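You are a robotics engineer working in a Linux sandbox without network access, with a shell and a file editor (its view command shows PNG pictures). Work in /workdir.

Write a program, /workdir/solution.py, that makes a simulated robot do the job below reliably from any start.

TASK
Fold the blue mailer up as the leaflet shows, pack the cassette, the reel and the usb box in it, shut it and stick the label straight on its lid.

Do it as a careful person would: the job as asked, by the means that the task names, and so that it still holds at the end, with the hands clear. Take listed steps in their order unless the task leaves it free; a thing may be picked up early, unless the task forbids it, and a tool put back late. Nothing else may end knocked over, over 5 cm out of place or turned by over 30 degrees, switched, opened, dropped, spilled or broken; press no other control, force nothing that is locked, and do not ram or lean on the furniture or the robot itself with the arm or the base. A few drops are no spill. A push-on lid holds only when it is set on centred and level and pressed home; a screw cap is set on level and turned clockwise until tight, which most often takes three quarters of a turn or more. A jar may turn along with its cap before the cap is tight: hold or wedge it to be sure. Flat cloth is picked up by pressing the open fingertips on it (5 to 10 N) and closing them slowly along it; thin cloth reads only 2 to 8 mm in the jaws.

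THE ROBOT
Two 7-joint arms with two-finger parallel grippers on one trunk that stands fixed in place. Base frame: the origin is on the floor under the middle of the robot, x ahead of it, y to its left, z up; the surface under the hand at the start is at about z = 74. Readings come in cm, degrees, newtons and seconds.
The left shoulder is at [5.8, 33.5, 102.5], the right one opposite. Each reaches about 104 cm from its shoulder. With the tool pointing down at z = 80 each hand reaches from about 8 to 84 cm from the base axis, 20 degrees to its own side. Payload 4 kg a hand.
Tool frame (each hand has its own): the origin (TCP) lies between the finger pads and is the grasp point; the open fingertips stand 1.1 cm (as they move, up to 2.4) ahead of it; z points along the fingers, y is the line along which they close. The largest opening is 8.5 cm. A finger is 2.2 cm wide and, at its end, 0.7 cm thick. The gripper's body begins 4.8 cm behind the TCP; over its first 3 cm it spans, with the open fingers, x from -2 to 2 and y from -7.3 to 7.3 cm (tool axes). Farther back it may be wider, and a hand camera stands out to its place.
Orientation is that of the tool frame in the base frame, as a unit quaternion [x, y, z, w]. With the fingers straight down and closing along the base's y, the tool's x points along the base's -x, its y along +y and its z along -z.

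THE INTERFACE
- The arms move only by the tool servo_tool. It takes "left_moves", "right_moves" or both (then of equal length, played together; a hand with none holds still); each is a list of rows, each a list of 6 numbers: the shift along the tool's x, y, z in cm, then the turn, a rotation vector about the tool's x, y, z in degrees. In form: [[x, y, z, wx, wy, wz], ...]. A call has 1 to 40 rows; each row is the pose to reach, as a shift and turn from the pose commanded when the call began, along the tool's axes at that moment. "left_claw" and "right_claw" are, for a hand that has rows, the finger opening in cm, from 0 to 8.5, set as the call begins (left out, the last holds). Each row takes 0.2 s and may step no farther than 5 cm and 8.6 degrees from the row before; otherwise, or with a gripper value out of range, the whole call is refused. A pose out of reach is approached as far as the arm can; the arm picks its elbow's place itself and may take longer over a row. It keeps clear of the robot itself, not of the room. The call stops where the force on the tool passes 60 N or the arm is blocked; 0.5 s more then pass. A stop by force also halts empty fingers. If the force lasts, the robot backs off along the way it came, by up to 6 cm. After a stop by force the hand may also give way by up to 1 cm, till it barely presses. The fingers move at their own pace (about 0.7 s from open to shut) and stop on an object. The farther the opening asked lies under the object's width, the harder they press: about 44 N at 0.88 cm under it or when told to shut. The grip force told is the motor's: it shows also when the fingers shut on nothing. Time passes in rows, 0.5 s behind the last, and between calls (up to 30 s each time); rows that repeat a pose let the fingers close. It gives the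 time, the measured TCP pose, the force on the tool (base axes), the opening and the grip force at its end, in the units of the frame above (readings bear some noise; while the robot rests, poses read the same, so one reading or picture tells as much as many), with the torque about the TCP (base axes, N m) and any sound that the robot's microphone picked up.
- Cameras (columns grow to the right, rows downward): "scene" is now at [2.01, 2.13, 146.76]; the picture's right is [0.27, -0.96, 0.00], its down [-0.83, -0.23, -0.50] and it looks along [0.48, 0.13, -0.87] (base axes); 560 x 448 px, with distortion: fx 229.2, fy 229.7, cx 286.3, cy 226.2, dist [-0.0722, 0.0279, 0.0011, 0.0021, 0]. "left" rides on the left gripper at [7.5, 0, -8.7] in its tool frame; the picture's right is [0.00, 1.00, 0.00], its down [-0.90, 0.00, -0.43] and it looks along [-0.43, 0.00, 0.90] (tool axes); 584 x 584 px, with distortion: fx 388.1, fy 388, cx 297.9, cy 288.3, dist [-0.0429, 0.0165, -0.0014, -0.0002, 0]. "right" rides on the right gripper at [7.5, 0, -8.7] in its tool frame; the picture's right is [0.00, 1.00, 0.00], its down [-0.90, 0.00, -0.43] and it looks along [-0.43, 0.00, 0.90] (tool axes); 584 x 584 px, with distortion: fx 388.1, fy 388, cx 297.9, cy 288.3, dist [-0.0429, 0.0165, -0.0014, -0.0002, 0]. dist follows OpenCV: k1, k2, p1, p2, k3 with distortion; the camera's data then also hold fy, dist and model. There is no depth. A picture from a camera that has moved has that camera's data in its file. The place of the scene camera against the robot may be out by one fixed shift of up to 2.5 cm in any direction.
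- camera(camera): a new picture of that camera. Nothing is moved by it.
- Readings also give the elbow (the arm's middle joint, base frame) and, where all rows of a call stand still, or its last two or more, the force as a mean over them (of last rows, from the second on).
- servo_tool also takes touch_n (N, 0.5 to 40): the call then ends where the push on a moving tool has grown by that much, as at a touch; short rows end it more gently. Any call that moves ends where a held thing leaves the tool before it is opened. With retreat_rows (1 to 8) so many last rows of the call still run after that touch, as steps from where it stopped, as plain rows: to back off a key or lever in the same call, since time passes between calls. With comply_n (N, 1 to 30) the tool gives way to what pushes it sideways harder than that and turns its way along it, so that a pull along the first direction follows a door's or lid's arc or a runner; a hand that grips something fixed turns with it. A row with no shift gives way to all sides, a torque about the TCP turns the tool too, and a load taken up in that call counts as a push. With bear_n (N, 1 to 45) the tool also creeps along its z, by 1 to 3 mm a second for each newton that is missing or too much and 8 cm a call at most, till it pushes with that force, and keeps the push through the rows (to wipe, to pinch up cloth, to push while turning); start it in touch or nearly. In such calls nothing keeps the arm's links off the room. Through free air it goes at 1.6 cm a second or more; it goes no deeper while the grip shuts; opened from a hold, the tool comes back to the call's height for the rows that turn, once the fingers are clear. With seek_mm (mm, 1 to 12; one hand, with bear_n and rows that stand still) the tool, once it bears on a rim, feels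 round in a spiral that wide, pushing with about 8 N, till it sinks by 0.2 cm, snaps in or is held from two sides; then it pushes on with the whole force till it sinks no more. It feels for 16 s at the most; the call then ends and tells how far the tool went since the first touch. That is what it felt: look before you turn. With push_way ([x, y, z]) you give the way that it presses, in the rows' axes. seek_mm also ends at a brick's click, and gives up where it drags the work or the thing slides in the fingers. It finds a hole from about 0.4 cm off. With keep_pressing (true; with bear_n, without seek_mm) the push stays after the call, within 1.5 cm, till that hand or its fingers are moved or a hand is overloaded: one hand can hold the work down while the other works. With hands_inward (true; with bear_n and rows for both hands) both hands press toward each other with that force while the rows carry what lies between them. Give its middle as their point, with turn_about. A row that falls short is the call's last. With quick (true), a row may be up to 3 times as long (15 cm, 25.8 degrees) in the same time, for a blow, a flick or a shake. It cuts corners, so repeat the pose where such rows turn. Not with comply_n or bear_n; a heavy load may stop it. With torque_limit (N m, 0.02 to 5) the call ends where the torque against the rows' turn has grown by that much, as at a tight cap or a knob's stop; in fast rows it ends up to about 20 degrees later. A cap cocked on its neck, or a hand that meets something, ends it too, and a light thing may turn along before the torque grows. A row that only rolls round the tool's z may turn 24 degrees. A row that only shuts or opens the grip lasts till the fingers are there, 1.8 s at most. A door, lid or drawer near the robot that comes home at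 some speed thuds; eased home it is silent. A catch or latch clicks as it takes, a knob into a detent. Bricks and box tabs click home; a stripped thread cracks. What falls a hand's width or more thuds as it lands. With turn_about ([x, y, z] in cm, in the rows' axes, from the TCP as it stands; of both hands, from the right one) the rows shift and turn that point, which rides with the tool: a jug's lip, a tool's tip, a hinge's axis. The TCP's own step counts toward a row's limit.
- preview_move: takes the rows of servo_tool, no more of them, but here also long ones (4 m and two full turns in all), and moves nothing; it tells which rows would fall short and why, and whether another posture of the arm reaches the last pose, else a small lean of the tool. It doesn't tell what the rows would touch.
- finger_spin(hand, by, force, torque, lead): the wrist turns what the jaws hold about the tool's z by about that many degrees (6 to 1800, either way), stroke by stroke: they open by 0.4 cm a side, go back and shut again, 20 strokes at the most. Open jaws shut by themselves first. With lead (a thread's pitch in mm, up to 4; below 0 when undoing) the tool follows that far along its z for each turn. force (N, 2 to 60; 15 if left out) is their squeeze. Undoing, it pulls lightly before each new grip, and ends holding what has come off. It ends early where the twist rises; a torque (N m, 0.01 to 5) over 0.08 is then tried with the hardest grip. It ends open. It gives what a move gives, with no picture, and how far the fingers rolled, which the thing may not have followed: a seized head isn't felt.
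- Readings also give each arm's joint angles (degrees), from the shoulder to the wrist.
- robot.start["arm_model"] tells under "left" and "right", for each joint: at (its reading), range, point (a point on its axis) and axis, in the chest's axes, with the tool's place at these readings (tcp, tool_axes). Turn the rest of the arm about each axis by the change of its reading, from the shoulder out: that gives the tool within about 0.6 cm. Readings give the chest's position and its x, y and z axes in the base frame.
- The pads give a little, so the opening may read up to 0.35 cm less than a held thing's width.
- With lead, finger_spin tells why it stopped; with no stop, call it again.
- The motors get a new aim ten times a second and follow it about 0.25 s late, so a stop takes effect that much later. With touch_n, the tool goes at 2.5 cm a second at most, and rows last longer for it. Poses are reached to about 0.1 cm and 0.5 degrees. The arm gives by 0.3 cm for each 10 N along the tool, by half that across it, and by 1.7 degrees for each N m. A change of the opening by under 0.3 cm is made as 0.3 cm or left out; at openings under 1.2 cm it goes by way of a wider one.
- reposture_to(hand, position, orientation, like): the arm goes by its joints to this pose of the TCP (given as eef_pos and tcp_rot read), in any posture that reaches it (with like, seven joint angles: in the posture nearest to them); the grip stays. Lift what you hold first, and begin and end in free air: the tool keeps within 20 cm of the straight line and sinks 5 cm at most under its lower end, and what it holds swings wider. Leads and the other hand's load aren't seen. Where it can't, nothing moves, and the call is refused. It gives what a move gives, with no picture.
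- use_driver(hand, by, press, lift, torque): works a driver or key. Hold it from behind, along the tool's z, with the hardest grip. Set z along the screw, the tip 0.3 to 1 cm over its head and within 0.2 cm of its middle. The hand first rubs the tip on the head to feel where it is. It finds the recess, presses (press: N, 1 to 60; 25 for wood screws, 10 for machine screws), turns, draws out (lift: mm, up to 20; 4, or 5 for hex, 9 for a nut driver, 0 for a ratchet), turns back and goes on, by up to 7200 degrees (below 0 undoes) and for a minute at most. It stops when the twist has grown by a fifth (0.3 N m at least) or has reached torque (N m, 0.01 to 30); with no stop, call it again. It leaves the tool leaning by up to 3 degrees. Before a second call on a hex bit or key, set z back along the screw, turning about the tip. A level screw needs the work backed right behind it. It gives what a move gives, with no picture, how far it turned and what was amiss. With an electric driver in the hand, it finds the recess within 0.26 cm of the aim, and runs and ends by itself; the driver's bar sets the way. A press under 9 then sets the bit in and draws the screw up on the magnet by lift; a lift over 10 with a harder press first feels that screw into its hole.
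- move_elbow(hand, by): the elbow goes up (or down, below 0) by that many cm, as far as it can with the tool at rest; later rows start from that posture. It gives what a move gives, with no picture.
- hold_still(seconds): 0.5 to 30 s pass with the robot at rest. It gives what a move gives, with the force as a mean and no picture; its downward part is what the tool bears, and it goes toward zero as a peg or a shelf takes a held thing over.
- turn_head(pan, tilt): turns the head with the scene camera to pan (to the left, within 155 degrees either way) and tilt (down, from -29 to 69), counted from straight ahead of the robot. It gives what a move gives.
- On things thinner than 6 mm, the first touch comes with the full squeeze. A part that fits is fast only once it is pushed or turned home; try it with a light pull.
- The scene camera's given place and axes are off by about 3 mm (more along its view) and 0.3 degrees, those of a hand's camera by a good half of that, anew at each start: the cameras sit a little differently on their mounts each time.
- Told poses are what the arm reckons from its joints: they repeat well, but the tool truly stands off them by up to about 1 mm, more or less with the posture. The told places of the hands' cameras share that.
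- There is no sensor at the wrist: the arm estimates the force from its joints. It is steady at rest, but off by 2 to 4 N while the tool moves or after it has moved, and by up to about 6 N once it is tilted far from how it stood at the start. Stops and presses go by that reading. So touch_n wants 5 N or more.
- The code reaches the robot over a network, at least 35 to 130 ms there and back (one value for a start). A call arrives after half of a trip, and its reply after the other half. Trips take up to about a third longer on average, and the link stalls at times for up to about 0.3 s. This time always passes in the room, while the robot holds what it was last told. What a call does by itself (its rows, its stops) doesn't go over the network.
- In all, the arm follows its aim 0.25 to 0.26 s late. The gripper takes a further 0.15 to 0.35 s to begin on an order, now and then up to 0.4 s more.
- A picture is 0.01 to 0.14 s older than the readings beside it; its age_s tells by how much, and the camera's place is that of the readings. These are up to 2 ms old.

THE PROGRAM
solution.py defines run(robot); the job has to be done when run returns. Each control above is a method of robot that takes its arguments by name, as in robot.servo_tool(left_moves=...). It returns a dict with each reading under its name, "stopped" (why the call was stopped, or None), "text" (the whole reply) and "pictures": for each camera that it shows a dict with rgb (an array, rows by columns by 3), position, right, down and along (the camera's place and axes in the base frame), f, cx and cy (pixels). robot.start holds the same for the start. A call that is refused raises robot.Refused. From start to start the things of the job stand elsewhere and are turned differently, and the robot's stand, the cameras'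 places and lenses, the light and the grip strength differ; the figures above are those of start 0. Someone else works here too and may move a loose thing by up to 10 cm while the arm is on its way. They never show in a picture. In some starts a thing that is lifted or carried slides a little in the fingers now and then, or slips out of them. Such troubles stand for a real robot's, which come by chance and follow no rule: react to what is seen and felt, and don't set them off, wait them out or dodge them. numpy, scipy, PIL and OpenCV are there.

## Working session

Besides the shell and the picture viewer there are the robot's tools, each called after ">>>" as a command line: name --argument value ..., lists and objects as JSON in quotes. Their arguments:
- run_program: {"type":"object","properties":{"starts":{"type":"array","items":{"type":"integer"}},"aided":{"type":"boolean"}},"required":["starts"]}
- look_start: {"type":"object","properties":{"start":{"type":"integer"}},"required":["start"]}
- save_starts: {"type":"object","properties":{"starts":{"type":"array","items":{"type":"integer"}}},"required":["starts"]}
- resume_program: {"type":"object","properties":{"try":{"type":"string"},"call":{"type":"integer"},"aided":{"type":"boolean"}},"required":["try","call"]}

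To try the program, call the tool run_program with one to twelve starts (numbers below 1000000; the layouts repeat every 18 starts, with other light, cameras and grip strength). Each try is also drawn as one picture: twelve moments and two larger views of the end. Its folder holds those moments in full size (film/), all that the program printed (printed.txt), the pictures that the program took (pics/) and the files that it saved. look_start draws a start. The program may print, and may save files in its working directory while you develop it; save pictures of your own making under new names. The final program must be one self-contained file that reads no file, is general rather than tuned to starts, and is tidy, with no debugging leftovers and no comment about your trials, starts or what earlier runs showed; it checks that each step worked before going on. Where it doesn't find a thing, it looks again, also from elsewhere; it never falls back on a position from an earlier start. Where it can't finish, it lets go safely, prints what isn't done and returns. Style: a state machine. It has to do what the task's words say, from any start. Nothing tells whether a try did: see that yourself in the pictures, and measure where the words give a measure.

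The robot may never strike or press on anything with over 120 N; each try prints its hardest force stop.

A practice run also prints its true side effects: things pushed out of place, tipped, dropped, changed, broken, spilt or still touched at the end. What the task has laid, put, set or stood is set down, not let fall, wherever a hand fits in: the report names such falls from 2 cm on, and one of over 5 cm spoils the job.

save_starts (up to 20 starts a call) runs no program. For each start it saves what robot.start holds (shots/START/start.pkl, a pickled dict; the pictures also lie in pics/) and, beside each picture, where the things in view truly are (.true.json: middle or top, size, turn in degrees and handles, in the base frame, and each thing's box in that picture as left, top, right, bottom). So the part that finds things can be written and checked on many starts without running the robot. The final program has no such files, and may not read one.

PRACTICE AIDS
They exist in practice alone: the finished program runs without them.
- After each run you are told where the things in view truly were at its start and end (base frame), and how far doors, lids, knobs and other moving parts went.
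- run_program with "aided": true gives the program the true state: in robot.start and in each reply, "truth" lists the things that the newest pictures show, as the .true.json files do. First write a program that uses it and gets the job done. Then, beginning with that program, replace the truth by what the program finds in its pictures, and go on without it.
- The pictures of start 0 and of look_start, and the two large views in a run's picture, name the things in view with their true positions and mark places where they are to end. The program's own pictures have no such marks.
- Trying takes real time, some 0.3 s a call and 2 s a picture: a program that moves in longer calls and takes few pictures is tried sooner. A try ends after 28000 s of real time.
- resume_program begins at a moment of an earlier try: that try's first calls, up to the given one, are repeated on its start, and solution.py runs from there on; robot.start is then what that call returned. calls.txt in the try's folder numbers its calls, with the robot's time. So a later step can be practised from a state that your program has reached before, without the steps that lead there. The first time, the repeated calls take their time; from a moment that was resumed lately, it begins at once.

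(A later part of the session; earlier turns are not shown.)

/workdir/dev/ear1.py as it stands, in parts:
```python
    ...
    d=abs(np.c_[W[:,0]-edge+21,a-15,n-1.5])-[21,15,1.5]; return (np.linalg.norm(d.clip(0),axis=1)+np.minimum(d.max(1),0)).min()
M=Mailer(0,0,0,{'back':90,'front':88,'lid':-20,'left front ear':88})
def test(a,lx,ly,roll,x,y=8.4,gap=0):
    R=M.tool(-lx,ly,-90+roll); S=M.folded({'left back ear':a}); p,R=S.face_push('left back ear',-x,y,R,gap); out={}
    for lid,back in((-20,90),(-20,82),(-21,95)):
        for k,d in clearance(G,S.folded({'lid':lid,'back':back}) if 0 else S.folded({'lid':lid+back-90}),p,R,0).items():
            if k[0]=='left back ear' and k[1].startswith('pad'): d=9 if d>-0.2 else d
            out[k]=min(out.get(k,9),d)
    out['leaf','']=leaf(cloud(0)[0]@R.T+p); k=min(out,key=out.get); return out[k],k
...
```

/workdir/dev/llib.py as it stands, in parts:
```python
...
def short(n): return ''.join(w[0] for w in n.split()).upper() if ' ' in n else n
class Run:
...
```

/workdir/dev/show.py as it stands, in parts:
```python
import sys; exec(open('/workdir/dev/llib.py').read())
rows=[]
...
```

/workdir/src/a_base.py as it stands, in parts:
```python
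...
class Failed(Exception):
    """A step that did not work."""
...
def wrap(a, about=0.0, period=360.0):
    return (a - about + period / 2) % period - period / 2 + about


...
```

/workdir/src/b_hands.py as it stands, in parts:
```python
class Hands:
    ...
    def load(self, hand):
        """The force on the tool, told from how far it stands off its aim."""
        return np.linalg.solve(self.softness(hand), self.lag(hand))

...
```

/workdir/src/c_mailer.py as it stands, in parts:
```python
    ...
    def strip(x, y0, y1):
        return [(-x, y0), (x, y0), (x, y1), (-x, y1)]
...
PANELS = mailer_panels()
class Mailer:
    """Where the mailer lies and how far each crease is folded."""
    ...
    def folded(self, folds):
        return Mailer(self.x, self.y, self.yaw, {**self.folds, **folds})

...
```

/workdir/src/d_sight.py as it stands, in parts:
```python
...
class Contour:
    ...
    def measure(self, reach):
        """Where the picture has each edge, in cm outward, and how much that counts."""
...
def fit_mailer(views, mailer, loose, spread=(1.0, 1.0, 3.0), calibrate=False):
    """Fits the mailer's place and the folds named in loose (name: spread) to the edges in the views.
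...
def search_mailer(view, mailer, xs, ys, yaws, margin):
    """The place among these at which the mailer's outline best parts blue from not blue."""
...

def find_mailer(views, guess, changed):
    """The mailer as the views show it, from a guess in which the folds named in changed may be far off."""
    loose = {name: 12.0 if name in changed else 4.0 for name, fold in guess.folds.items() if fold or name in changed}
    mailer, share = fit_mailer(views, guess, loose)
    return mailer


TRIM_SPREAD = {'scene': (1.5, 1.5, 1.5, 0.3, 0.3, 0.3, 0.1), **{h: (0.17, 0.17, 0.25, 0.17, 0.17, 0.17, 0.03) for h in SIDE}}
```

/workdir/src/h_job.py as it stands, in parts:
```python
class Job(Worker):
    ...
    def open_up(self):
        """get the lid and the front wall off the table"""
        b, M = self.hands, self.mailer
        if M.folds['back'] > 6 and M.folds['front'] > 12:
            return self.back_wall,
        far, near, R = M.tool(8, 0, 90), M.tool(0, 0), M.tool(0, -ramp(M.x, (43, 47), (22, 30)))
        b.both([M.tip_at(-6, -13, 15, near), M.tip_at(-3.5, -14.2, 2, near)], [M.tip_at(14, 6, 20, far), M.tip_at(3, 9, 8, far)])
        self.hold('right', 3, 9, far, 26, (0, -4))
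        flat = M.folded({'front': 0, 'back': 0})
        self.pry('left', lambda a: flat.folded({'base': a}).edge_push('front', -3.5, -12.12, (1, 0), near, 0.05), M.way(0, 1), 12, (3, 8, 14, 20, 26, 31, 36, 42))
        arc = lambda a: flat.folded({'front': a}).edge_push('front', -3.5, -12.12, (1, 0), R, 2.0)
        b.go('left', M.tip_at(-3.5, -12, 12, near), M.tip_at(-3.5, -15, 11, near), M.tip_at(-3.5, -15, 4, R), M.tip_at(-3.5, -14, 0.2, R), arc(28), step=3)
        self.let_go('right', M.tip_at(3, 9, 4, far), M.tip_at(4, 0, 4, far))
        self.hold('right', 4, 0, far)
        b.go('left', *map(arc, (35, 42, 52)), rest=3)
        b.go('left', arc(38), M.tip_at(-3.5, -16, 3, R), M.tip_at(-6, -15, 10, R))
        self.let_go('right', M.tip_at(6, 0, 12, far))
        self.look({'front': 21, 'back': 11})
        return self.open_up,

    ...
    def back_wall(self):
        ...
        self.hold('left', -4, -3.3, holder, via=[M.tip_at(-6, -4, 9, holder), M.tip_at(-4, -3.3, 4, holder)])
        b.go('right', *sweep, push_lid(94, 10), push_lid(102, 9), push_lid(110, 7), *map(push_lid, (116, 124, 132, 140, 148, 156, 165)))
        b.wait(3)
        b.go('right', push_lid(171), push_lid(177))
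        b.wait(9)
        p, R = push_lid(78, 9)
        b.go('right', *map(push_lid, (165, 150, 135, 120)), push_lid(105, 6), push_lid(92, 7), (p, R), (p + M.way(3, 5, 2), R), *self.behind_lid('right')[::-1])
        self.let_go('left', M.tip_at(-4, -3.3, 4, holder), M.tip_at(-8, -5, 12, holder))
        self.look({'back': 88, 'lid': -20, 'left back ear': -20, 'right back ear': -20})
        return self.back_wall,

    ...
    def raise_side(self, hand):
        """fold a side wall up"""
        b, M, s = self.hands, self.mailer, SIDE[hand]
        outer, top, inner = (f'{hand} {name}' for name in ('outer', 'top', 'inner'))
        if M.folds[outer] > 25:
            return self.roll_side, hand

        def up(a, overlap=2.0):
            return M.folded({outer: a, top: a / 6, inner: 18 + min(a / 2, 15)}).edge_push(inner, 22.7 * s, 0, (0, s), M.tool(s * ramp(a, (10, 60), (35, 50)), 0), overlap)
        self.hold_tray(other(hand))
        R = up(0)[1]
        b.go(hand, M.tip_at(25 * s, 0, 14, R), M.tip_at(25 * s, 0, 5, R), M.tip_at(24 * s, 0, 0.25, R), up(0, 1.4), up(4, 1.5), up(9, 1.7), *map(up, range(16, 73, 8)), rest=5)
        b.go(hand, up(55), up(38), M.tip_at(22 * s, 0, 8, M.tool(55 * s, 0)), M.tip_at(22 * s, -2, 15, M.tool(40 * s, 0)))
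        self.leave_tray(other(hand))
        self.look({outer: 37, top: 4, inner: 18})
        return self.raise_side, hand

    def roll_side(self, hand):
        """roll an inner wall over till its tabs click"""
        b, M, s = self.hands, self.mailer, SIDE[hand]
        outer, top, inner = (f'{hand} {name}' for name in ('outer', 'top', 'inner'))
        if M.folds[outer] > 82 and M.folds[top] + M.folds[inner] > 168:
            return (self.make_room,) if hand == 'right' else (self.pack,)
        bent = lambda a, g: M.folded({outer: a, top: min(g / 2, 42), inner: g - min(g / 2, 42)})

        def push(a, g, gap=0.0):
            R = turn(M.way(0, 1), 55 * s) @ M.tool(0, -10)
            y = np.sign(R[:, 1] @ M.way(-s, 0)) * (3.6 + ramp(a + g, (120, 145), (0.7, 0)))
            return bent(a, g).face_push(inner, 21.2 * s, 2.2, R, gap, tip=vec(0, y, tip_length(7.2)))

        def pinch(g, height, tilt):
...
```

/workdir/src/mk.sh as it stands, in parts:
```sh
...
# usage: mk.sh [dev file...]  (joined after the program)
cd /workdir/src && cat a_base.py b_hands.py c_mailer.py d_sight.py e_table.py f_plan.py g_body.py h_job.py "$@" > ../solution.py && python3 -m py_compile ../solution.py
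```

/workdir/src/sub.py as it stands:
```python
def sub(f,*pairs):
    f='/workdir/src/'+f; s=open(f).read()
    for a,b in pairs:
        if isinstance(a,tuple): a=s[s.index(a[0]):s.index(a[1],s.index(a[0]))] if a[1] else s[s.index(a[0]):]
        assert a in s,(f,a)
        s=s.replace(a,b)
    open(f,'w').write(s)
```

View /workdir/pics/s.png

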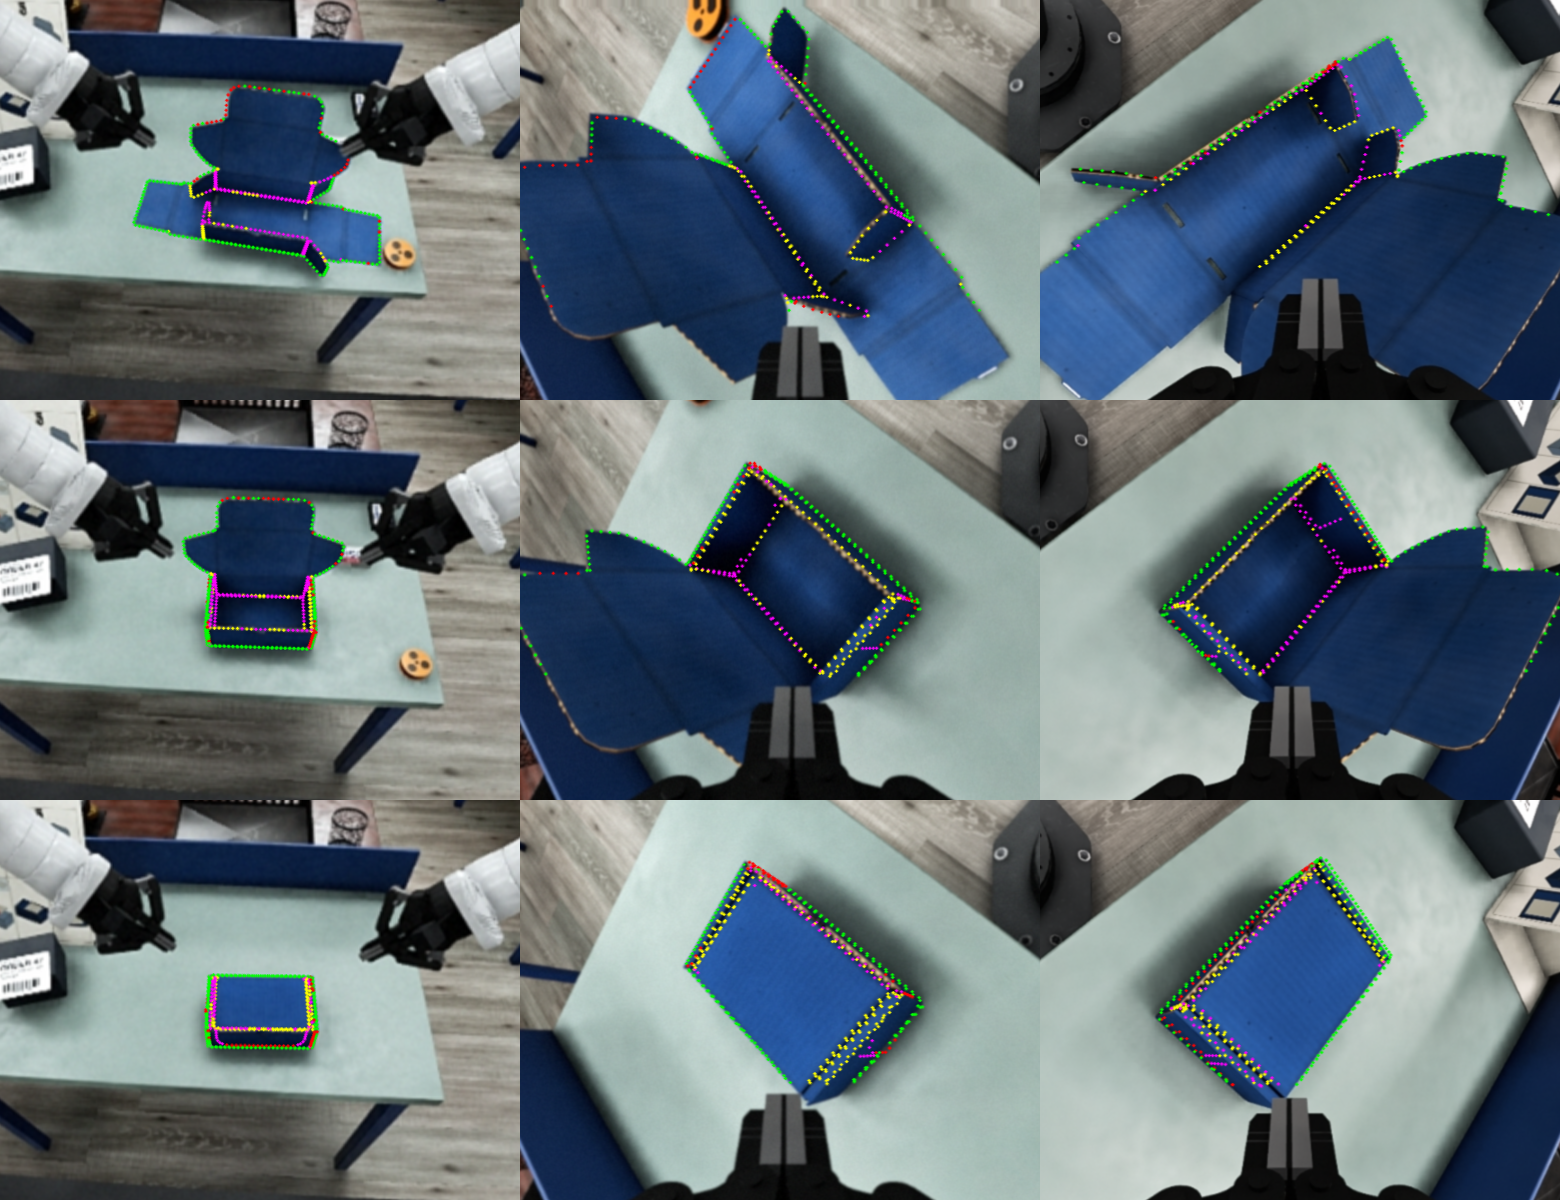

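```bash
cd /workdir/src; python3 - <<'P'
from sub import sub
sub('d_sight.py',(('def find_mailer','TRIM_SPREAD = '),'''def agreement(views, mailer):
    """How well the edges in the views bear out the mailer standing so."""
    total = 0
    for contour in (Contour(mailer, view) for view in views):
        found, worth = contour.measure(0.8)
        total += (worth * np.exp(-(found / 0.6) ** 2) - np.where(contour.rim, 0.35, 0.04)).sum()
    return total


def find_mailer(views, before, expected, fixed):
    """The mailer as the views show it, after a step that may have moved it and should have given the expected folds."""
    def best(tries, likeliest):
        return max(tries, key=lambda m: agreement(views, m) + 4 * (m is likeliest))

    def fit(m):
        loose = {name: 12.0 if name in expected else 4.0 for name, fold in m.folds.items() if name in expected or (abs(fold) > 3 and name not in fixed)}
        return fit_mailer(views, m, loose)
    mailer = before.folded(expected)
    for reach in 5, 16:
        steps = np.linspace(-reach, reach, 21)
        near = search_mailer(views[0], mailer, mailer.x + steps, mailer.y + steps, mailer.yaw + 3 * steps[::1 + (reach < 10)], reach / 8)
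        mailer = best([mailer, fit_mailer(views, near, {})[0]], mailer)
        if expected:
            part = lambda k: mailer.folded({name: before.folds[name] + k * (a - before.folds[name]) for name, a in expected.items()})
            mailer = best([mailer, *map(part, np.arange(0, 1, 0.06))], mailer)
        mailer, share = fit(mailer)
        for name, a in expected.items():
            angles = np.arange(min(a, before.folds[name]) - 12, max(a, before.folds[name]) + 24, 6)
            other_way = best([mailer] + [mailer.folded({name: angle}) for angle in angles], mailer)
            if other_way is not mailer:
                mailer, share = fit(other_way)
        if share > 0.6:
            return mailer
    raise Failed('the mailer was not found')


'''))
P
cat > /workdir/dev/look1.py <<'P'
import sys; exec(open('/workdir/dev/llib.py').read())
from multiprocessing import Pool
def changes(L,prev):
    e=dict(L['changed'])
    if L['state'][0]=='open_up' and e: e={'front':24,'base':11,'back':11}
    if L['state'][0]=='back_wall' and e: e.update({'left back ear':-43,'right back ear':-43})
    return e
def one(name):
    r=Run(name); out=[]; fixed=set(); M=None; last=None
    for n,L in sorted(r.looks.items()):
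        if 'true' not in L: continue
        W=Mailer(*L['true']); G=Mailer(*L['guess']); e=changes(L,M)
        if M is None or L['state'][0] in('arrange','make_room'): M=Mailer(G.x,G.y,G.yaw,M.folds if M else {})
        tests=[('',r.views(n),W)]
        if NEG and last and e and abs(last[1].x-M.x)<1 and abs(last[1].y-M.y)<1: tests.insert(0,('NEG',*last))
        for tag,views,W in tests:
            t=time.process_time()
            try: F=find_mailer(views,M,e,fixed); err=''
            except Failed as x: F=W; err=str(x)
            share=fit_mailer(views,F,{})[1]
            bad={k:W.folds[k]-F.folds[k] for k in PANELS if abs(W.folds[k]-F.folds[k])>4.5 and k not in fixed and k!='base'}
            off=(W.x-F.x,W.y-F.y,wrap(W.yaw-F.yaw))
            if bad or err or max(abs(off[0]),abs(off[1]-0.12),abs(off[2])/4)>0.22 or share<0.72 or ALL:
                out.append(f"{name[4:]}:{n} {tag} {' '.join(L['state'])} off {off[0]:.2f},{off[1]:.2f},{off[2]:.1f} share {share:.2f} "+' '.join(f'{short(k)}{d:+.0f}({W.folds[k]:.0f})' for k,d in bad.items())+f' {time.process_time()-t:.1f}s {err}')
        M=F.folded({'base':0}); last=views,W
        if L['state'][0]=='roll_side':
            h=L['state'][1]; new={f'{h} {k}':a for k,a in (('outer',90),('top',90),('inner',90),('back ear',88),('front ear',88))}
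            if M.folds[f'{h} outer']>82: M=M.folded(new); fixed|=set(new)|({'front','back'} if h=='left' else set())
    return out
NEG='neg' in sys.argv; ALL='all' in sys.argv
names=[os.path.basename(d) for a in sys.argv[1:] for d in sorted(glob.glob(f'/workdir/runs/{a}*'))]
with Pool(2) as p:
    for o in p.imap(one,names): print('\n'.join(o))
P
cd /workdir; time OMP_NUM_THREADS=1 python3 dev/look1.py 047 neg
```

```text
start30:126  open_up off 0.02,0.13,-0.1 share 0.89 front+5(25) 1.6s 
start30:185  ear right front off 0.05,0.10,0.0 share 0.87 RFE+88(86) 1.9s 
start30:194 NEG ear right back off 0.05,0.10,0.0 share 0.87 RFE+88(86) 1.9s 
start30:194  ear right back off 0.08,0.08,-0.1 share 0.90 RFE+83(81) 2.0s 
start30:203 NEG ear right back off 0.08,0.08,-0.1 share 0.90 RFE+83(81) 2.2s 
start30:203  ear right back off 0.07,0.07,-0.1 share 0.89 RFE+83(81) 2.2s 
start30:214 NEG square right off 0.07,0.07,-0.1 share 0.89 RFE+83(81) 2.1s 
start30:214  square right off 0.07,0.08,-0.2 share 0.93 RFE+83(81) 2.1s 
start30:225 NEG pry_side right off 0.07,0.06,-0.1 share 0.94 RFE+83(81) 1.8s 
start30:225  pry_side right off 0.07,0.05,0.4 share 0.94 RFE+83(81) 1.8s 
start30:233 NEG raise_side right off 0.07,0.05,0.4 share 0.94 RFE+83(81) 2.2s 
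start30:233  raise_side right off -0.02,0.11,0.4 share 0.89 RT+6(14) RFE+87(85) 2.2s 
start30:241 NEG raise_side right off -0.02,0.11,0.4 share 0.89 RT+5(14) RFE+87(85) 2.0s 
start30:241  raise_side right off -0.03,0.09,0.2 share 0.88 RT+6(14) RFE+88(86) 2.0s 
start30:264 NEG roll_side right off -0.02,0.10,0.2 share 0.88 RT+6(14) RFE+88(86) 2.8s 
start30:264  roll_side right off 0.02,0.09,-0.5 share 0.80 RT-6(91) RBE+5(90) RFE+91(90) 3.0s 
start30:273  make_room off 0.01,0.12,-0.2 share 0.87 front-7(85) 0.8s 
start30:328  roll_side left off 0.03,0.10,0.1 share 0.84 LT-13(87) LI+7(92) LFE+6(90) 3.2s 
start32:72  open_up off 0.06,0.05,-0.1 share 0.95 front+9(29) back-13(-0) 1.5s 
start32:90 NEG open_up off 0.06,0.05,-0.1 share 0.95 front+9(29) back-13(-0) 1.5s 
start32:90  open_up off 0.11,0.10,0.1 share 0.96 front+11(35) back-14(-0) 1.5s 
start32:108 NEG open_up off 0.11,0.10,0.1 share 0.96 front+11(35) back-14(-0) 1.5s 
start32:108  open_up off 0.18,0.07,0.0 share 0.97 back-15(-0) 1.6s 
start32:126 NEG open_up off 0.18,0.07,0.0 share 0.97 back-15(-0) 1.4s 
start32:126  open_up off 0.21,0.09,-0.1 share 0.95 back-15(0) 1.4s 
start32:144 NEG open_up off 0.21,0.09,-0.1 share 0.95 back-15(0) 1.4s 
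start32:144  open_up off 0.20,0.05,-0.1 share 0.95 back-16(-0) 1.5s 
start37:129  open_up off -0.07,0.03,0.0 share 0.91 front+12(9) 1.6s 
start37:144 NEG open_up off -0.07,0.03,0.0 share 0.91 front+12(9) 1.6s 
start37:144  open_up off -0.01,0.03,0.0 share 0.94 front+8(28) back-12(-0) 1.7s 
start37:162 NEG open_up off -0.01,0.03,0.0 share 0.94 front+8(28) back-12(-0) 1.6s 
start37:162  open_up off -0.01,0.06,-0.1 share 0.93 front+11(35) back-13(-0) 1.6s 
start37:180 NEG open_up off -0.01,0.06,-0.1 share 0.93 front+11(35) back-13(-0) 1.5s 
start37:180  open_up off 0.06,-0.00,0.1 share 0.93 back-15(-0) 1.5s 

start42:118  open_up off 0.06,0.19,0.0 share 0.97 front+6(25) back-12(-0) 1.9s 
start42:136 NEG open_up off 0.06,0.19,0.0 share 0.97 front+6(25) back-12(-0) 1.8s 
start42:136  open_up off -0.02,0.20,-0.3 share 0.95 front+5(28) back-5(8) 1.8s 
start42:195  ear right front off -0.04,0.18,0.1 share 0.89 RFE+91(89) 2.3s 
start42:204 NEG ear right back off -0.04,0.18,0.1 share 0.89 RFE+91(89) 2.3s 
start42:204  ear right back off 0.09,0.16,-0.2 share 0.79 RFE+80(79) 2.3s 
start42:215 NEG square right off 0.09,0.16,-0.2 share 0.80 RFE+80(79) 2.0s 
start42:215  square right off 0.08,0.18,-0.3 share 0.96 RFE+80(79) 2.0s 
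start42:226 NEG pry_side right off 0.08,0.15,-0.3 share 0.96 RFE+80(79) 1.6s 
start42:226  pry_side right off 0.07,0.17,-0.2 share 0.96 RFE+81(79) 1.7s 
start42:234 NEG raise_side right off 0.07,0.17,-0.2 share 0.95 RFE+81(79) 2.0s 
start42:234  raise_side right off -0.01,0.25,-0.4 share 0.84 RBE-5(81) RFE+89(87) 2.0s 
start42:259 NEG roll_side right off -0.01,0.25,-0.4 share 0.85 RBE-6(81) RFE+89(87) 2.7s 
start42:259  roll_side right off 0.06,0.17,-0.5 share 0.85 RT-7(91) RBE+5(90) RFE+91(90) 2.9s 
start42:322  roll_side left off 0.03,0.13,-0.2 share 0.84 LT-16(86) LI+9(94) LFE+7(90) 2.6s 
start45:87  open_up off -0.00,0.12,-0.3 share 0.95 back-12(-0) 1.8s 
start45:105 NEG open_up off -0.00,0.12,-0.3 share 0.95 back-12(-0) 1.7s 
start45:105  open_up off 0.08,0.13,-0.3 share 0.97 front+6(29) back-13(-0) 1.7s 
start45:123 NEG open_up off 0.08,0.14,-0.3 share 0.97 front+6(29) back-13(-0) 1.7s 
start45:123  open_up off 0.09,0.12,-0.1 share 0.94 front+9(34) back-14(-0) 1.7s 
start45:141 NEG open_up off 0.09,0.12,-0.1 share 0.94 front+9(34) back-14(-0) 1.7s 
start45:141  open_up off 0.12,0.10,-0.2 share 0.93 front+11(38) back-15(-0) 1.7s 
real	2m19.240s
user	3m59.787s
sys	0m0.338s
```

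```bash
cd /workdir; grep -n "pry:\|open_up:" runs/047_start32/log.txt | sed -n 1,32p | cut -c1-190; python3 - <<'P'
import pickle
d=pickle.load(open('runs/047_start32/dev.pkl','rb'))
for L in d['looks']:
    if L['kind']=='look': print(L['calls'], {k:(v.get('now'),v.get('tilt')) for k,v in L['T'].items() if k in('back','front','blue mailer','lid')})
P
```

```text
53:  60 101s open_up:1135 l[34.2,2.6,78.4]F[2,-1,0]w0.0 r[57.2,-4.4,84.6]F[-1,0,1]w0.0 |   
54:  61 103s hold:961<open_up:1136 r[57.2,-4.4,76.6]F[0,-0,22]w0.0 |   
55:  62 104s pry:985<open_up:1138 l[34.3,2.6,76.4]F[0,2,6]w0.0 r[57.2,-4.4,76.6]F[0,-0,22]w0.0 |   
56:  63 106s pry:989<open_up:1138 l[35.2,2.5,76.4]F[-10,1,7]w0.0 r[57.2,-4.4,76.6]F[1,-0,21]w0.0 |   
57:  64 109s pry:995<open_up:1138 l[40.0,2.4,88.4]F[-6,3,3]w0.0 r[57.3,-4.4,76.7]F[4,-0,21]w0.0 | front=8 RO=3 back=39 BM@49.7,-1.3,77.8,-93.0t39  
58:  65 114s open_up:1140 l[35.9,2.6,76.8]F[1,0,-1]w0.0 r[57.3,-4.4,76.6]F[3,-0,21]w0.0 | front=0 LO=2 back=11 BM@48.5,-1.3,75.3,-93.0t11  
59:  66 116s let_go:970<open_up:1141 r[48.2,-5.0,80.4]F[-0,-1,1]w0.0 |   
60:  67 118s hold:961<open_up:1142 r[48.4,-5.0,76.6]F[3,0,21]w0.0 | front=20 BM@48.9,-1.3,74.1,-95.0t0  
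61:  68 119s open_up:1143 l[37.4,2.4,79.0]F[-2,-2,-3]w0.0 r[48.4,-5.0,76.6]F[3,0,20]w0.0 | front=46  
62:  69 121s open_up:1144 l[33.3,5.1,86.7]F[2,-0,-1]w0.0 r[48.4,-5.0,76.6]F[3,0,21]w0.0 | front=20  
63:  70 123s let_go:970<open_up:1145 r[48.2,-7.1,88.5]F[1,0,0]w0.0 |  BM@49.0,-1.3,75.3,-95.0t12  
64:  71 127s look:880<open_up:1146 l[50.1,13.5,99.1]F[0,0,-1]w0.0 r[50.2,-16.8,99.1]F[1,0,1]w0.0 |   
67:  75 134s open_up:1135 l[35.1,3.3,78.4]F[1,0,-1]w0.0 r[57.8,-4.8,84.5]F[2,-0,1]w0.0 |   
68:  76 136s hold:961<open_up:1136 r[57.8,-4.8,76.6]F[3,-0,22]w0.0 | RO=2  
69:  77 137s pry:985<open_up:1138 l[35.1,3.2,76.4]F[-0,-0,8]w0.0 r[57.8,-4.8,76.6]F[3,-0,22]w0.0 |   
70:  78 138s pry:989<open_up:1138 l[36.7,3.2,76.4]F[-4,2,4]w0.0 r[57.8,-4.8,76.6]F[3,-1,22]w0.0 |   
71:  79 139s pry:989<open_up:1138 l[37.1,3.2,76.4]F[-7,-0,2]w0.0 r[57.8,-4.8,76.6]F[3,-1,22]w0.0 | front=32 back=8 BM@49.0,-1.3,75.0,-95.0t8  
72:  80 140s pry:989<open_up:1138 l[37.5,3.1,76.5]F[-7,2,3]w0.0 r[57.8,-4.8,76.6]F[3,-1,22]w0.0 | front=40 back=6  
73:  81 141s pry:989<open_up:1138 l[37.8,3.1,76.6]F[-8,1,3]w0.0 r[57.8,-4.8,76.6]F[3,-1,22]w0.0 | front=46  
74:  82 144s pry:995<open_up:1138 l[42.9,2.7,88.4]F[-1,-0,-0]w0.0 r[57.8,-4.8,76.7]F[2,-1,22]w0.0 | front=30 RO=3 back=41 BM@50.3,-1.4,77.9,-95.0t41  
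75:  83 147s open_up:1140 l[36.7,3.2,76.8]F[1,-1,-2]w0.0 r[57.7,-4.8,76.6]F[1,-1,23]w0.0 | front=21 back=12 BM@49.0,-1.3,75.3,-95.0t12  
76:  84 150s let_go:970<open_up:1141 r[48.8,-5.0,80.4]F[2,0,1]w0.0 |   
77:  85 151s hold:961<open_up:1142 r[48.8,-5.0,76.7]F[1,-1,21]w0.0 | front=29 BM@48.9,-1.3,74.1,-95.0t0  
78:  86 153s open_up:1143 l[38.4,2.9,79.0]F[-2,-0,-3]w0.0 r[48.8,-5.0,76.7]F[1,-1,21]w0.0 | front=53  
79:  87 155s open_up:1144 l[34.3,5.9,86.6]F[3,-0,-2]w0.0 r[48.8,-5.0,76.7]F[1,-1,21]w0.0 | front=24  
80:  88 156s let_go:970<open_up:1145 r[48.6,-7.0,88.5]F[0,0,-0]w0.0 |  BM@49.0,-1.3,75.4,-95.0t13  
81:  89 161s look:880<open_up:1146 l[50.9,13.3,99.1]F[2,0,-1]w0.0 r[50.9,-16.9,99.0]F[1,-1,2]w0.0 |   
84:  93 167s open_up:1135 l[35.2,3.3,78.4]F[2,0,1]w0.0 r[57.8,-4.8,84.4]F[1,0,1]w0.0 |   
85:  94 169s hold:961<open_up:1136 r[57.8,-4.9,76.7]F[2,-0,23]w0.0 | RO=2  
86:  95 170s pry:985<open_up:1138 l[35.1,3.3,76.4]F[0,2,7]w0.0 r[57.8,-4.9,76.7]F[2,-0,23]w0.0 |   
87:  96 172s pry:989<open_up:1138 l[36.7,3.2,76.4]F[-2,0,3]w0.0 r[57.8,-4.9,76.7]F[2,-0,23]w0.0 | LO=2  
88:  97 172s pry:989<open_up:1138 l[37.2,3.1,76.4]F[-4,-0,1]w0.0 r[57.8,-4.9,76.7]F[2,-0,23]w0.0 | front=30 back=11  
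[44, 45, 46] {'blue mailer': (None, 0)}
[72, 73, 74] {'blue mailer': (None, 12)}
[90, 91, 92] {'blue mailer': (None, 13)}
[108, 109, 110] {'blue mailer': (None, 14), 'front': (25.0, None)}
[126, 127, 128] {'blue mailer': (None, 14), 'front': (26.4, None)}
[144, 145, 146] {'blue mailer': (None, 15), 'front': (27.5, None)}
```

```bash
cd /workdir/src; python3 - <<'P'
from sub import sub
sub('d_sight.py',("""        total += (worth * np.exp(-(found / 0.6) ** 2) - np.where(contour.rim, 0.35, 0.04)).sum()
""","""        apart = np.linalg.norm(contour.uv[:, None] - contour.uv, axis=2) / contour.scale
        crowd = np.exp(-(apart / 0.6) ** 2).sum(1)
        total += ((worth * np.exp(-(found / 0.6) ** 2) - np.where(contour.rim, 0.35, 0.04)) / crowd).sum()
"""))
s=open('/workdir/dev/look1.py').read()
s=s.replace("tests=[('',r.views(n),W)]","W.seen=set(L['T']); tests=[('',r.views(n),W)]").replace("and k not in fixed and k!='base'","and k not in fixed and k in W.seen").replace("M=F.folded({'base':0})","M=F")
open('/workdir/dev/look1.py','w').write(s)
P
cat > /workdir/dev/look2.py <<'P'
import sys; exec(open('/workdir/dev/llib.py').read())
for a in sys.argv[1:]:
    name,n,fold,lo,hi=a.split(':'); r=Run(name); L=r.looks[int(n)]; W=Mailer(*L['true']); V=r.views(int(n)); fold=[k for k in PANELS if short(k)==fold][0]
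    W=fit_mailer(V,W,{})[0]; A=np.arange(int(lo),int(hi),8); print(a,'true',W.folds[fold]); print('     ',*[f'{x:4d}' for x in A])
    for v in V+[None]:
        s=np.array([agreement([v] if v else V,W.folded({fold:x})) for x in A]); print(f'{v.camera if v else "all":5}',*[f'{x:4.0f}' for x in s-s.max()])
P
cd /workdir; python3 dev/look2.py 047_start30:185:RFE:-50:115 047_start30:194:RBE:-50:115 047_start42:168:LFE:-50:115 047_start42:177:LBE:-50:115 047_start42:186:LBE:-50:115 047_start42:159:RFE:-50:115
```

```text
047_start30:185:RFE:-50:115 true 85.9
       -50  -42  -34  -26  -18  -10   -2    6   14   22   30   38   46   54   62   70   78   86   94  102  110
scene   -5   -5   -5   -4   -3   -2   -1   -1   -1   -1   -1   -1   -1   -1   -0   -0    0   -0   -0   -0   -0
left    -7   -7   -7   -7   -6   -4   -2   -3   -2   -2   -2   -2   -2   -2   -2   -2   -1    0   -0   -1   -2
right   -5   -5   -5   -5   -4   -4   -3   -3   -2   -2   -2   -2   -2   -2   -1   -1   -0    0   -1   -2   -2
all    -16  -16  -16  -15  -14  -10   -6   -6   -5   -5   -5   -5   -5   -5   -4   -3   -2    0   -1   -3   -4
047_start30:194:RBE:-50:115 true -8.4
       -50  -42  -34  -26  -18  -10   -2    6   14   22   30   38   46   54   62   70   78   86   94  102  110
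scene   -5   -6   -6   -5   -3    0   -0   -2   -3   -3   -3   -3   -3   -3   -3   -3   -3   -3   -3   -3   -4
left    -2   -2   -2   -3   -2    0   -1   -3   -3   -4   -4   -4   -4   -3   -3   -3   -2   -2   -1   -2   -2
right   -0   -0   -0   -0   -0   -0   -0   -0   -0   -0   -0   -0   -0   -0   -0    0   -0   -1   -1   -0   -0
all     -7   -8   -8   -8   -5    0   -2   -5   -7   -7   -7   -7   -7   -6   -6   -6   -5   -5   -5   -5   -5
047_start42:168:LFE:-50:115 true 88.4
       -50  -42  -34  -26  -18  -10   -2    6   14   22   30   38   46   54   62   70   78   86   94  102  110
scene   -5   -5   -5   -5   -4   -2   -1   -1   -1   -1   -1   -1   -1   -1   -1   -1   -1    0   -0   -1   -1
left    -3   -3   -3   -3   -4   -3   -1   -1   -1   -1   -1   -1   -1   -1   -1   -0   -0    0   -1   -1   -1
right   -7   -6   -6   -6   -5   -5   -4   -4   -4   -3   -3   -4   -3   -3   -3   -3   -2   -1    0   -0   -1
all    -14  -14  -14  -13  -12   -9   -6   -6   -5   -5   -5   -5   -5   -5   -4   -3   -2    0   -0   -1   -2
047_start42:177:LBE:-50:115 true 36.1
       -50  -42  -34  -26  -18  -10   -2    6   14   22   30   38   46   54   62   70   78   86   94  102  110
scene   -6   -7   -7   -7   -6   -5   -5   -5   -5   -4   -2    0   -1   -3   -3   -4   -4   -4   -4   -4   -4
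left    -2   -2   -2   -2   -2   -1   -1   -1   -1   -1   -1    0   -0   -2   -2   -2   -2   -2   -2   -2   -2
right   -3   -3   -3   -3   -3   -4   -3   -3   -3   -2   -1    0   -1   -1   -1   -1   -1   -1   -0   -1   -1
all    -11  -12  -12  -12  -11  -11  -10   -9   -9   -7   -4    0   -2   -5   -6   -7   -7   -7   -7   -7   -8
047_start42:186:LBE:-50:115 true 85.5
       -50  -42  -34  -26  -18  -10   -2    6   14   22   30   38   46   54   62   70   78   86   94  102  110
scene   -4   -5   -5   -5   -5   -5   -6   -6   -6   -6   -6   -5   -4   -4   -3   -3   -1    0   -1   -1   -2
left    -1   -1   -1   -1   -1   -1   -1   -1   -1   -1   -1   -1   -1   -1   -1   -1   -0    0   -1   -1   -1
right   -5   -5   -5   -5   -6   -5   -5   -5   -5   -5   -5   -5   -4   -4   -3   -3   -2   -0    0   -1   -2
all     -9  -10  -10  -11  -11  -11  -11  -11  -12  -12  -12  -10   -9   -8   -7   -6   -3    0   -1   -3   -4
047_start42:159:RFE:-50:115 true -43.9
       -50  -42  -34  -26  -18  -10   -2    6   14   22   30   38   46   54   62   70   78   86   94  102  110
scene   -1    0   -2   -4   -5   -4   -4   -3   -3   -4   -4   -4   -4   -4   -4   -4   -4   -4   -4   -4   -4
left    -3    0   -2   -5   -6   -6   -6   -6   -6   -6   -6   -6   -6   -6   -6   -6   -6   -5   -5   -6   -6
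right   -2    0   -1   -3   -4   -4   -3   -3   -3   -3   -3   -3   -3   -3   -3   -3   -3   -3   -2   -2   -2
all     -7    0   -5  -12  -15  -14  -12  -12  -12  -12  -12  -13  -13  -13  -13  -12  -12  -12  -12  -12  -12
```

```bash
cd /workdir/src; python3 - <<'P'
from sub import sub
sub('d_sight.py',("+ 4 * (m is likeliest)","+ (m is likeliest)"))
P
cd /workdir; time OMP_NUM_THREADS=1 python3 dev/look1.py 047 neg
```

```text
start30:149 NEG front_wall off 0.04,0.13,-0.3 share 0.85 LFE+6(0) 3.9s 
start30:233  raise_side right off 0.09,0.06,0.6 share 0.86 RT+6(14) 2.9s 
start30:241 NEG raise_side right off 0.09,0.06,0.6 share 0.86 RT+6(14) RI-6(17) 2.7s 
start30:241  raise_side right off 0.08,0.05,0.3 share 0.86 RT+5(14) RI-8(18) 2.7s 
start30:264 NEG roll_side right off 0.08,0.06,0.3 share 0.86 RT+5(14) RI-9(18) 4.1s 
start30:264  roll_side right off 0.16,0.12,-0.4 share 0.81 RFE+6(90) 4.2s 
start30:300  raise_side left off 0.08,0.13,-0.3 share 0.85 LFE+6(89) 3.0s 
start30:328 NEG roll_side left off 0.08,0.13,-0.3 share 0.86 LFE+6(89) 4.3s 
start30:328  roll_side left off 0.13,0.06,0.1 share 0.82 LT-11(87) LFE+6(90) 4.6s 



start42:204  ear right back off 0.10,0.17,-0.2 share 0.79 RFE-9(79) 3.1s 
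start42:215 NEG square right off 0.09,0.17,-0.2 share 0.80 RFE-7(79) 2.7s 
start42:215  square right off 0.08,0.18,-0.3 share 0.97 RFE-8(79) 2.7s 
start42:226 NEG pry_side right off 0.08,0.15,-0.3 share 0.96 RFE-7(79) 2.3s 
start42:226  pry_side right off 0.07,0.17,-0.2 share 0.95 RFE-7(79) 2.4s 
start42:234 NEG raise_side right off 0.07,0.17,-0.2 share 0.95 RFE-6(79) 2.9s 
start42:234  raise_side right off -0.01,0.23,-0.3 share 0.87 RBE-5(81) 3.0s 
start42:259 NEG roll_side right off -0.01,0.24,-0.4 share 0.86 RBE-6(81) 4.3s 
start42:259  roll_side right off 0.06,0.19,-0.5 share 0.91 RBE+5(90) RFE+5(90) 4.4s 
start42:322  roll_side left off 0.03,0.13,-0.2 share 0.84 LT-7(86) LI+8(94) LFE+6(90) 4.6s 

real	3m19.909s
user	5m41.336s
sys	0m0.368s
```

```bash
cd /workdir; python3 - <<'P'
import pickle,re,numpy as np
for r in ('30','40','42','37'):
    d=pickle.load(open(f'runs/047_start{r}/dev.pkl','rb')); log={int(l.split()[0]):l for l in open(f'runs/047_start{r}/log.txt') if re.match(r'\s+\d+ ',l)}
    prev=None; print(r); k=0
    for n,l,rr in d['joints']:
        q=np.array([l,rr])
        for i in (0,1):
            bad=abs(q[i][0])>70 or q[i][1]<-8
            if prev is not None:
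                was=abs(prev[i][0])>70 or prev[i][1]<-8
                if bad and not was and k<9: k+=1; print('  ','LR'[i],np.round(prev[i]).astype(int).tolist(),'->',np.round(q[i]).astype(int).tolist(),log[n][:110].strip())
        prev=q
    Q=np.array([[l,rr] for n,l,rr in d['joints']]); print('  min',Q.min(0).astype(int).tolist(),'max',Q.max(0).astype(int).tolist())
P
python3 -c "
import pickle;s=pickle.load(open('/workdir/shots/0/start.pkl','rb'));print(s['arm_model']['right']['range'])"; cat dev/kin.py | head -60
```

```text
30
   R [0, 41, -34, 72, 34, 67, 113] -> [-19, -12, -42, 133, 2, 51, 125] 78 131s find_items:892<find_items:1628 r[26.4,-25.8,95.5]F[1,-1,-0]w0.0 |
   L [23, 33, -35, 102, 23, 52, 116] -> [83, 39, 24, 129, 66, 6, 53] 104 178s open_up:1140 l[31.4,1.8,77.0]F[-3,-1,0]w0.0 r[52.7,-6.0,76.6]F[5,-2,24]w0.0 |
   L [26, 31, -29, 102, 18, 52, 121] -> [86, 40, 27, 130, 57, 4, 62] 119 210s open_up:1140 l[31.5,1.9,76.9]F[-3,-0,-0]w0.0 r[52.6,-6.2,76.6]F[1,0,20]w0.0 | LO=2 back=12 front=1
   L [61, 48, 6, 138, -27, -46, 156] -> [76, 23, 30, 143, -22, -22, 160] 136 263s let_go:970<back_wall:1184 l[39.8,5.9,88.5]F[-0,0,-0]w0.0 |
   R [-58, 65, -71, 128, 33, 17, 147] -> [-78, 61, -89, 125, 33, 44, 144] 230 497s raise_side:1279 l[44.4,-3.7,76.7]F[-0,4,17]w0.0 r[38.0,-28.2,91.3]F[0,0,0]w0.0 | RBE=86 RI=17 RO=23
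   R [-58, 69, -74, 128, 46, 20, 134] -> [-77, 62, -90, 125, 35, 44, 142] 238 514s raise_side:1279 l[44.4,-3.5,76.8]F[-1,1,16]w0.0 r[38.1,-27.8,91.3]F[0,-1,-1]w0.0 | RBE=86 RI=18 RO=
   R [-66, 46, -91, 115, 16, 47, 116] -> [-82, 83, -73, 128, 50, 26, 151] 245 524s roll_side:1307 l[44.4,-3.5,76.7]F[0,2,16]w0.0 r[41.8,-29.1,81.8]F[-1,0,2]w7.2 |
   R [53, 34, 23, 130, 30, 0, 104] -> [79, 45, 46, 135, 16, -10, 105] 254 536s roll_side:1311 r[43.6,-13.7,78.8]F[-1,0,-0]w2.8 | RI=59
   L [49, 37, 10, 117, 38, 9, 100] -> [79, 46, 41, 123, 36, -3, 89] 313 634s roll_side:1311 l[46.2,4.3,78.7]F[-1,2,3]w2.5 | LO=90 LI=126
  min [[-61, 6, -84, 71, -50, -46, -32], [-81, -73, -90, 49, -38, -15, -35]] max [[86, 83, 45, 143, 65, 82, 170], [175, 83, 127, 142, 81, 95, 161]]
40
   R [5, 22, -11, 99, 15, 51, 127] -> [-4, -10, -9, 134, 6, 48, 141] 23 51s find_items:892<find_items:1628 r[28.9,-33.6,95.6]F[-1,-1,-1]w0.0 |
   R [28, 39, -4, 70, 2, 71, 68] -> [-70, 21, -72, 122, -24, 49, 158] 31 72s look:880<slide:1127 l[36.2,9.9,99.1]F[-1,-1,-2]w0.0 r[36.2,-20.4,99.1]F[2,-2,0]w0.0 |
   L [68, 44, 37, 111, -41, 39, -6] -> [73, 37, 44, 108, -34, 48, -12] 39 91s back_off:1038 l[37.1,3.6,83.4]F[0,-1,0]w0.0 |
  min [[-14, 6, -33, 79, -49, 18, -23], [-175, -45, -174, 69, -68, 32, -149]] max [[80, 48, 53, 127, 15, 80, 166], [36, 51, 63, 135, 15, 80, 176]]
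42
   L [18, 35, -38, 99, 26, 55, 112] -> [80, 42, 16, 127, 84, 17, 28] 81 142s open_up:1140 l[34.2,2.0,76.7]F[-2,-2,-1]w0.0 r[55.9,-3.5,76.6]F[4,1,24]w0.0 |
   L [19, 35, -37, 99, 25, 54, 113] -> [76, 41, 12, 128, 87, 20, 26] 96 174s open_up:1140 l[34.2,2.1,76.8]F[-2,-2,-0]w0.0 r[55.8,-3.6,76.6]F[8,-0,20]w0.0 |
   L [18, 35, -38, 99, 26, 55, 113] -> [74, 40, 9, 128, 89, 21, 25] 111 206s open_up:1140 l[34.1,2.3,76.8]F[-1,-2,-0]w0.0 r[55.8,-3.6,76.6]F[7,0,22]w0.0 | back=12 front=1 BM@47
   L [-43, 41, -71, 102, 6, 45, 123] -> [73, 51, 28, 136, -10, -38, 133] 140 266s hold:961<back_wall:1177 l[43.8,3.2,76.7]F[-1,-0,16]w0.0 r[71.0,-16.4,76.1]F[-3,-2,18]w0.0 |  BM@47.
   R [-60, 46, -87, 112, 16, 47, 114] -> [-73, 87, -76, 117, 46, 34, 157] 238 512s roll_side:1307 l[46.2,-1.4,76.7]F[-0,0,14]w0.0 r[46.3,-27.6,81.2]F[2,1,2]w7.2 |
   R [42, 34, 11, 124, 58, 4, 83] -> [78, 48, 50, 131, 46, -14, 82] 248 526s roll_side:1311 r[46.4,-11.6,78.8]F[1,0,0]w2.6 | RI=74 RT=86 RO=89
   L [37, 37, -1, 116, 56, 13, 86] -> [77, 48, 46, 123, 59, -8, 69] 311 644s roll_side:1311 l[48.3,6.9,78.7]F[0,-1,-1]w2.7 | LI=136 LO=90
  min [[-63, 7, -84, 60, -84, -38, 7], [-73, 2, -96, 24, -59, -19, -38]] max [[80, 85, 49, 141, 101, 80, 164], [82, 120, 52, 138, 82, 94, 172]]
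37
   L [38, 41, -24, 82, 18, 61, 114] -> [84, 46, 16, 109, 46, 23, 64] 107 202s open_up:1140 l[34.4,-8.6,76.7]F[0,1,-1]w0.0 r[55.9,-14.9,76.5]F[4,-0,24]w0.0 |
   L [37, 41, -25, 82, 18, 61, 116] -> [84, 46, 18, 110, 46, 22, 66] 122 233s open_up:1140 l[34.5,-8.3,76.8]F[-3,2,0]w0.0 r[56.0,-15.0,76.5]F[2,0,23]w0.0 |
   L [37, 41, -24, 83, 18, 61, 117] -> [85, 46, 19, 111, 46, 20, 66] 137 262s open_up:1140 l[34.6,-8.0,76.7]F[-2,1,-1]w0.0 r[55.8,-15.1,76.5]F[2,-1,25]w0.0 | front=1 back=11 LO=
   L [35, 42, -24, 80, 18, 62, 123] -> [86, 46, 23, 114, 49, 14, 68] 155 295s open_up:1140 l[35.5,-7.2,76.8]F[-1,1,-1]w0.0 r[56.2,-15.8,76.5]F[2,-0,23]w0.0 | front=19 back=12 BM
   L [34, 43, -27, 79, 21, 63, 123] -> [85, 46, 22, 115, 54, 14, 64] 173 329s open_up:1140 l[35.6,-7.1,76.7]F[-1,1,-1]w0.0 r[56.1,-16.1,76.5]F[1,-1,23]w0.0 | front=23 back=13 BM
  min [[-26, 6, -54, 51, -43, 14, -25], [-61, -7, -102, 44, -25, 15, -86]] max [[85, 63, 33, 118, 53, 80, 167], [23, 77, 5, 133, 73, 98, 166]]
[[-175.0, 175.0], [-126.0, 126.0], [-175.0, 175.0], [2.0, 145.0], [-175.0, 175.0], [-117.0, 117.0], [-175.0, 175.0]]
class Arm:
    """Kinematics of one arm from the model that the robot gives."""
    def __init__(self, model, chest):
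        self.q0 = np.radians(model['at']); self.lim = np.radians(model['range'])
        self.pt = np.array(model['point']) + chest; self.ax = np.array([unit(a) for a in model['axis']])
        self.tcp = np.array(model['tcp']) + chest
        self.R0 = Rot.from_matrix(np.array(model['tool_axes']).T).as_matrix()
        self.K = [np.cross(np.eye(3), a) for a in self.ax]
    def fk(self, q):
        R = np.eye(3); t = np.zeros(3); pts = []; axes = []
        for i in range(7):
            pts.append(R @ self.pt[i] + t); axes.append(R @ self.ax[i])
            d = q[i] - self.q0[i]; K = self.K[i]
            E = np.eye(3) + math.sin(d) * K + (1 - math.cos(d)) * (K @ K)
            t = t + R @ (self.pt[i] - E @ self.pt[i]); R = R @ E
        return R @ self.tcp + t, R @ self.R0, np.array(pts), np.array(axes)
    def ik(self, p, R, q, iters=40, bias=0.0):
        q = np.array(q, float)
        for _ in range(iters):
            pc, Rc, pts, axes = self.fk(q)
            e = np.r_[(p - pc) / 30, Rot.from_matrix(R @ Rc.T).as_rotvec()]
            if np.abs(e).max() < 2e-3 and not bias: break
            J = np.vstack([np.cross(axes, pc - pts).T / 30, axes.T])
            Ji = J.T @ np.linalg.inv(J @ J.T + 1e-3 * np.eye(6))
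            u = (q - self.lim.mean(1)) / (np.ptp(self.lim, axis=1) / 2)
            dq = Ji @ e - (np.eye(7) - Ji @ J) @ (bias * (u ** 7 + np.array([0, 0, 0.1 * (q[2] + 0.2), 0, 0, 0, 0])))
            q = np.clip(q + dq * min(1, 0.3 / max(np.abs(dq).max(), 1e-9)), self.lim[:, 0], self.lim[:, 1])
        return q, np.abs(e).max()
```

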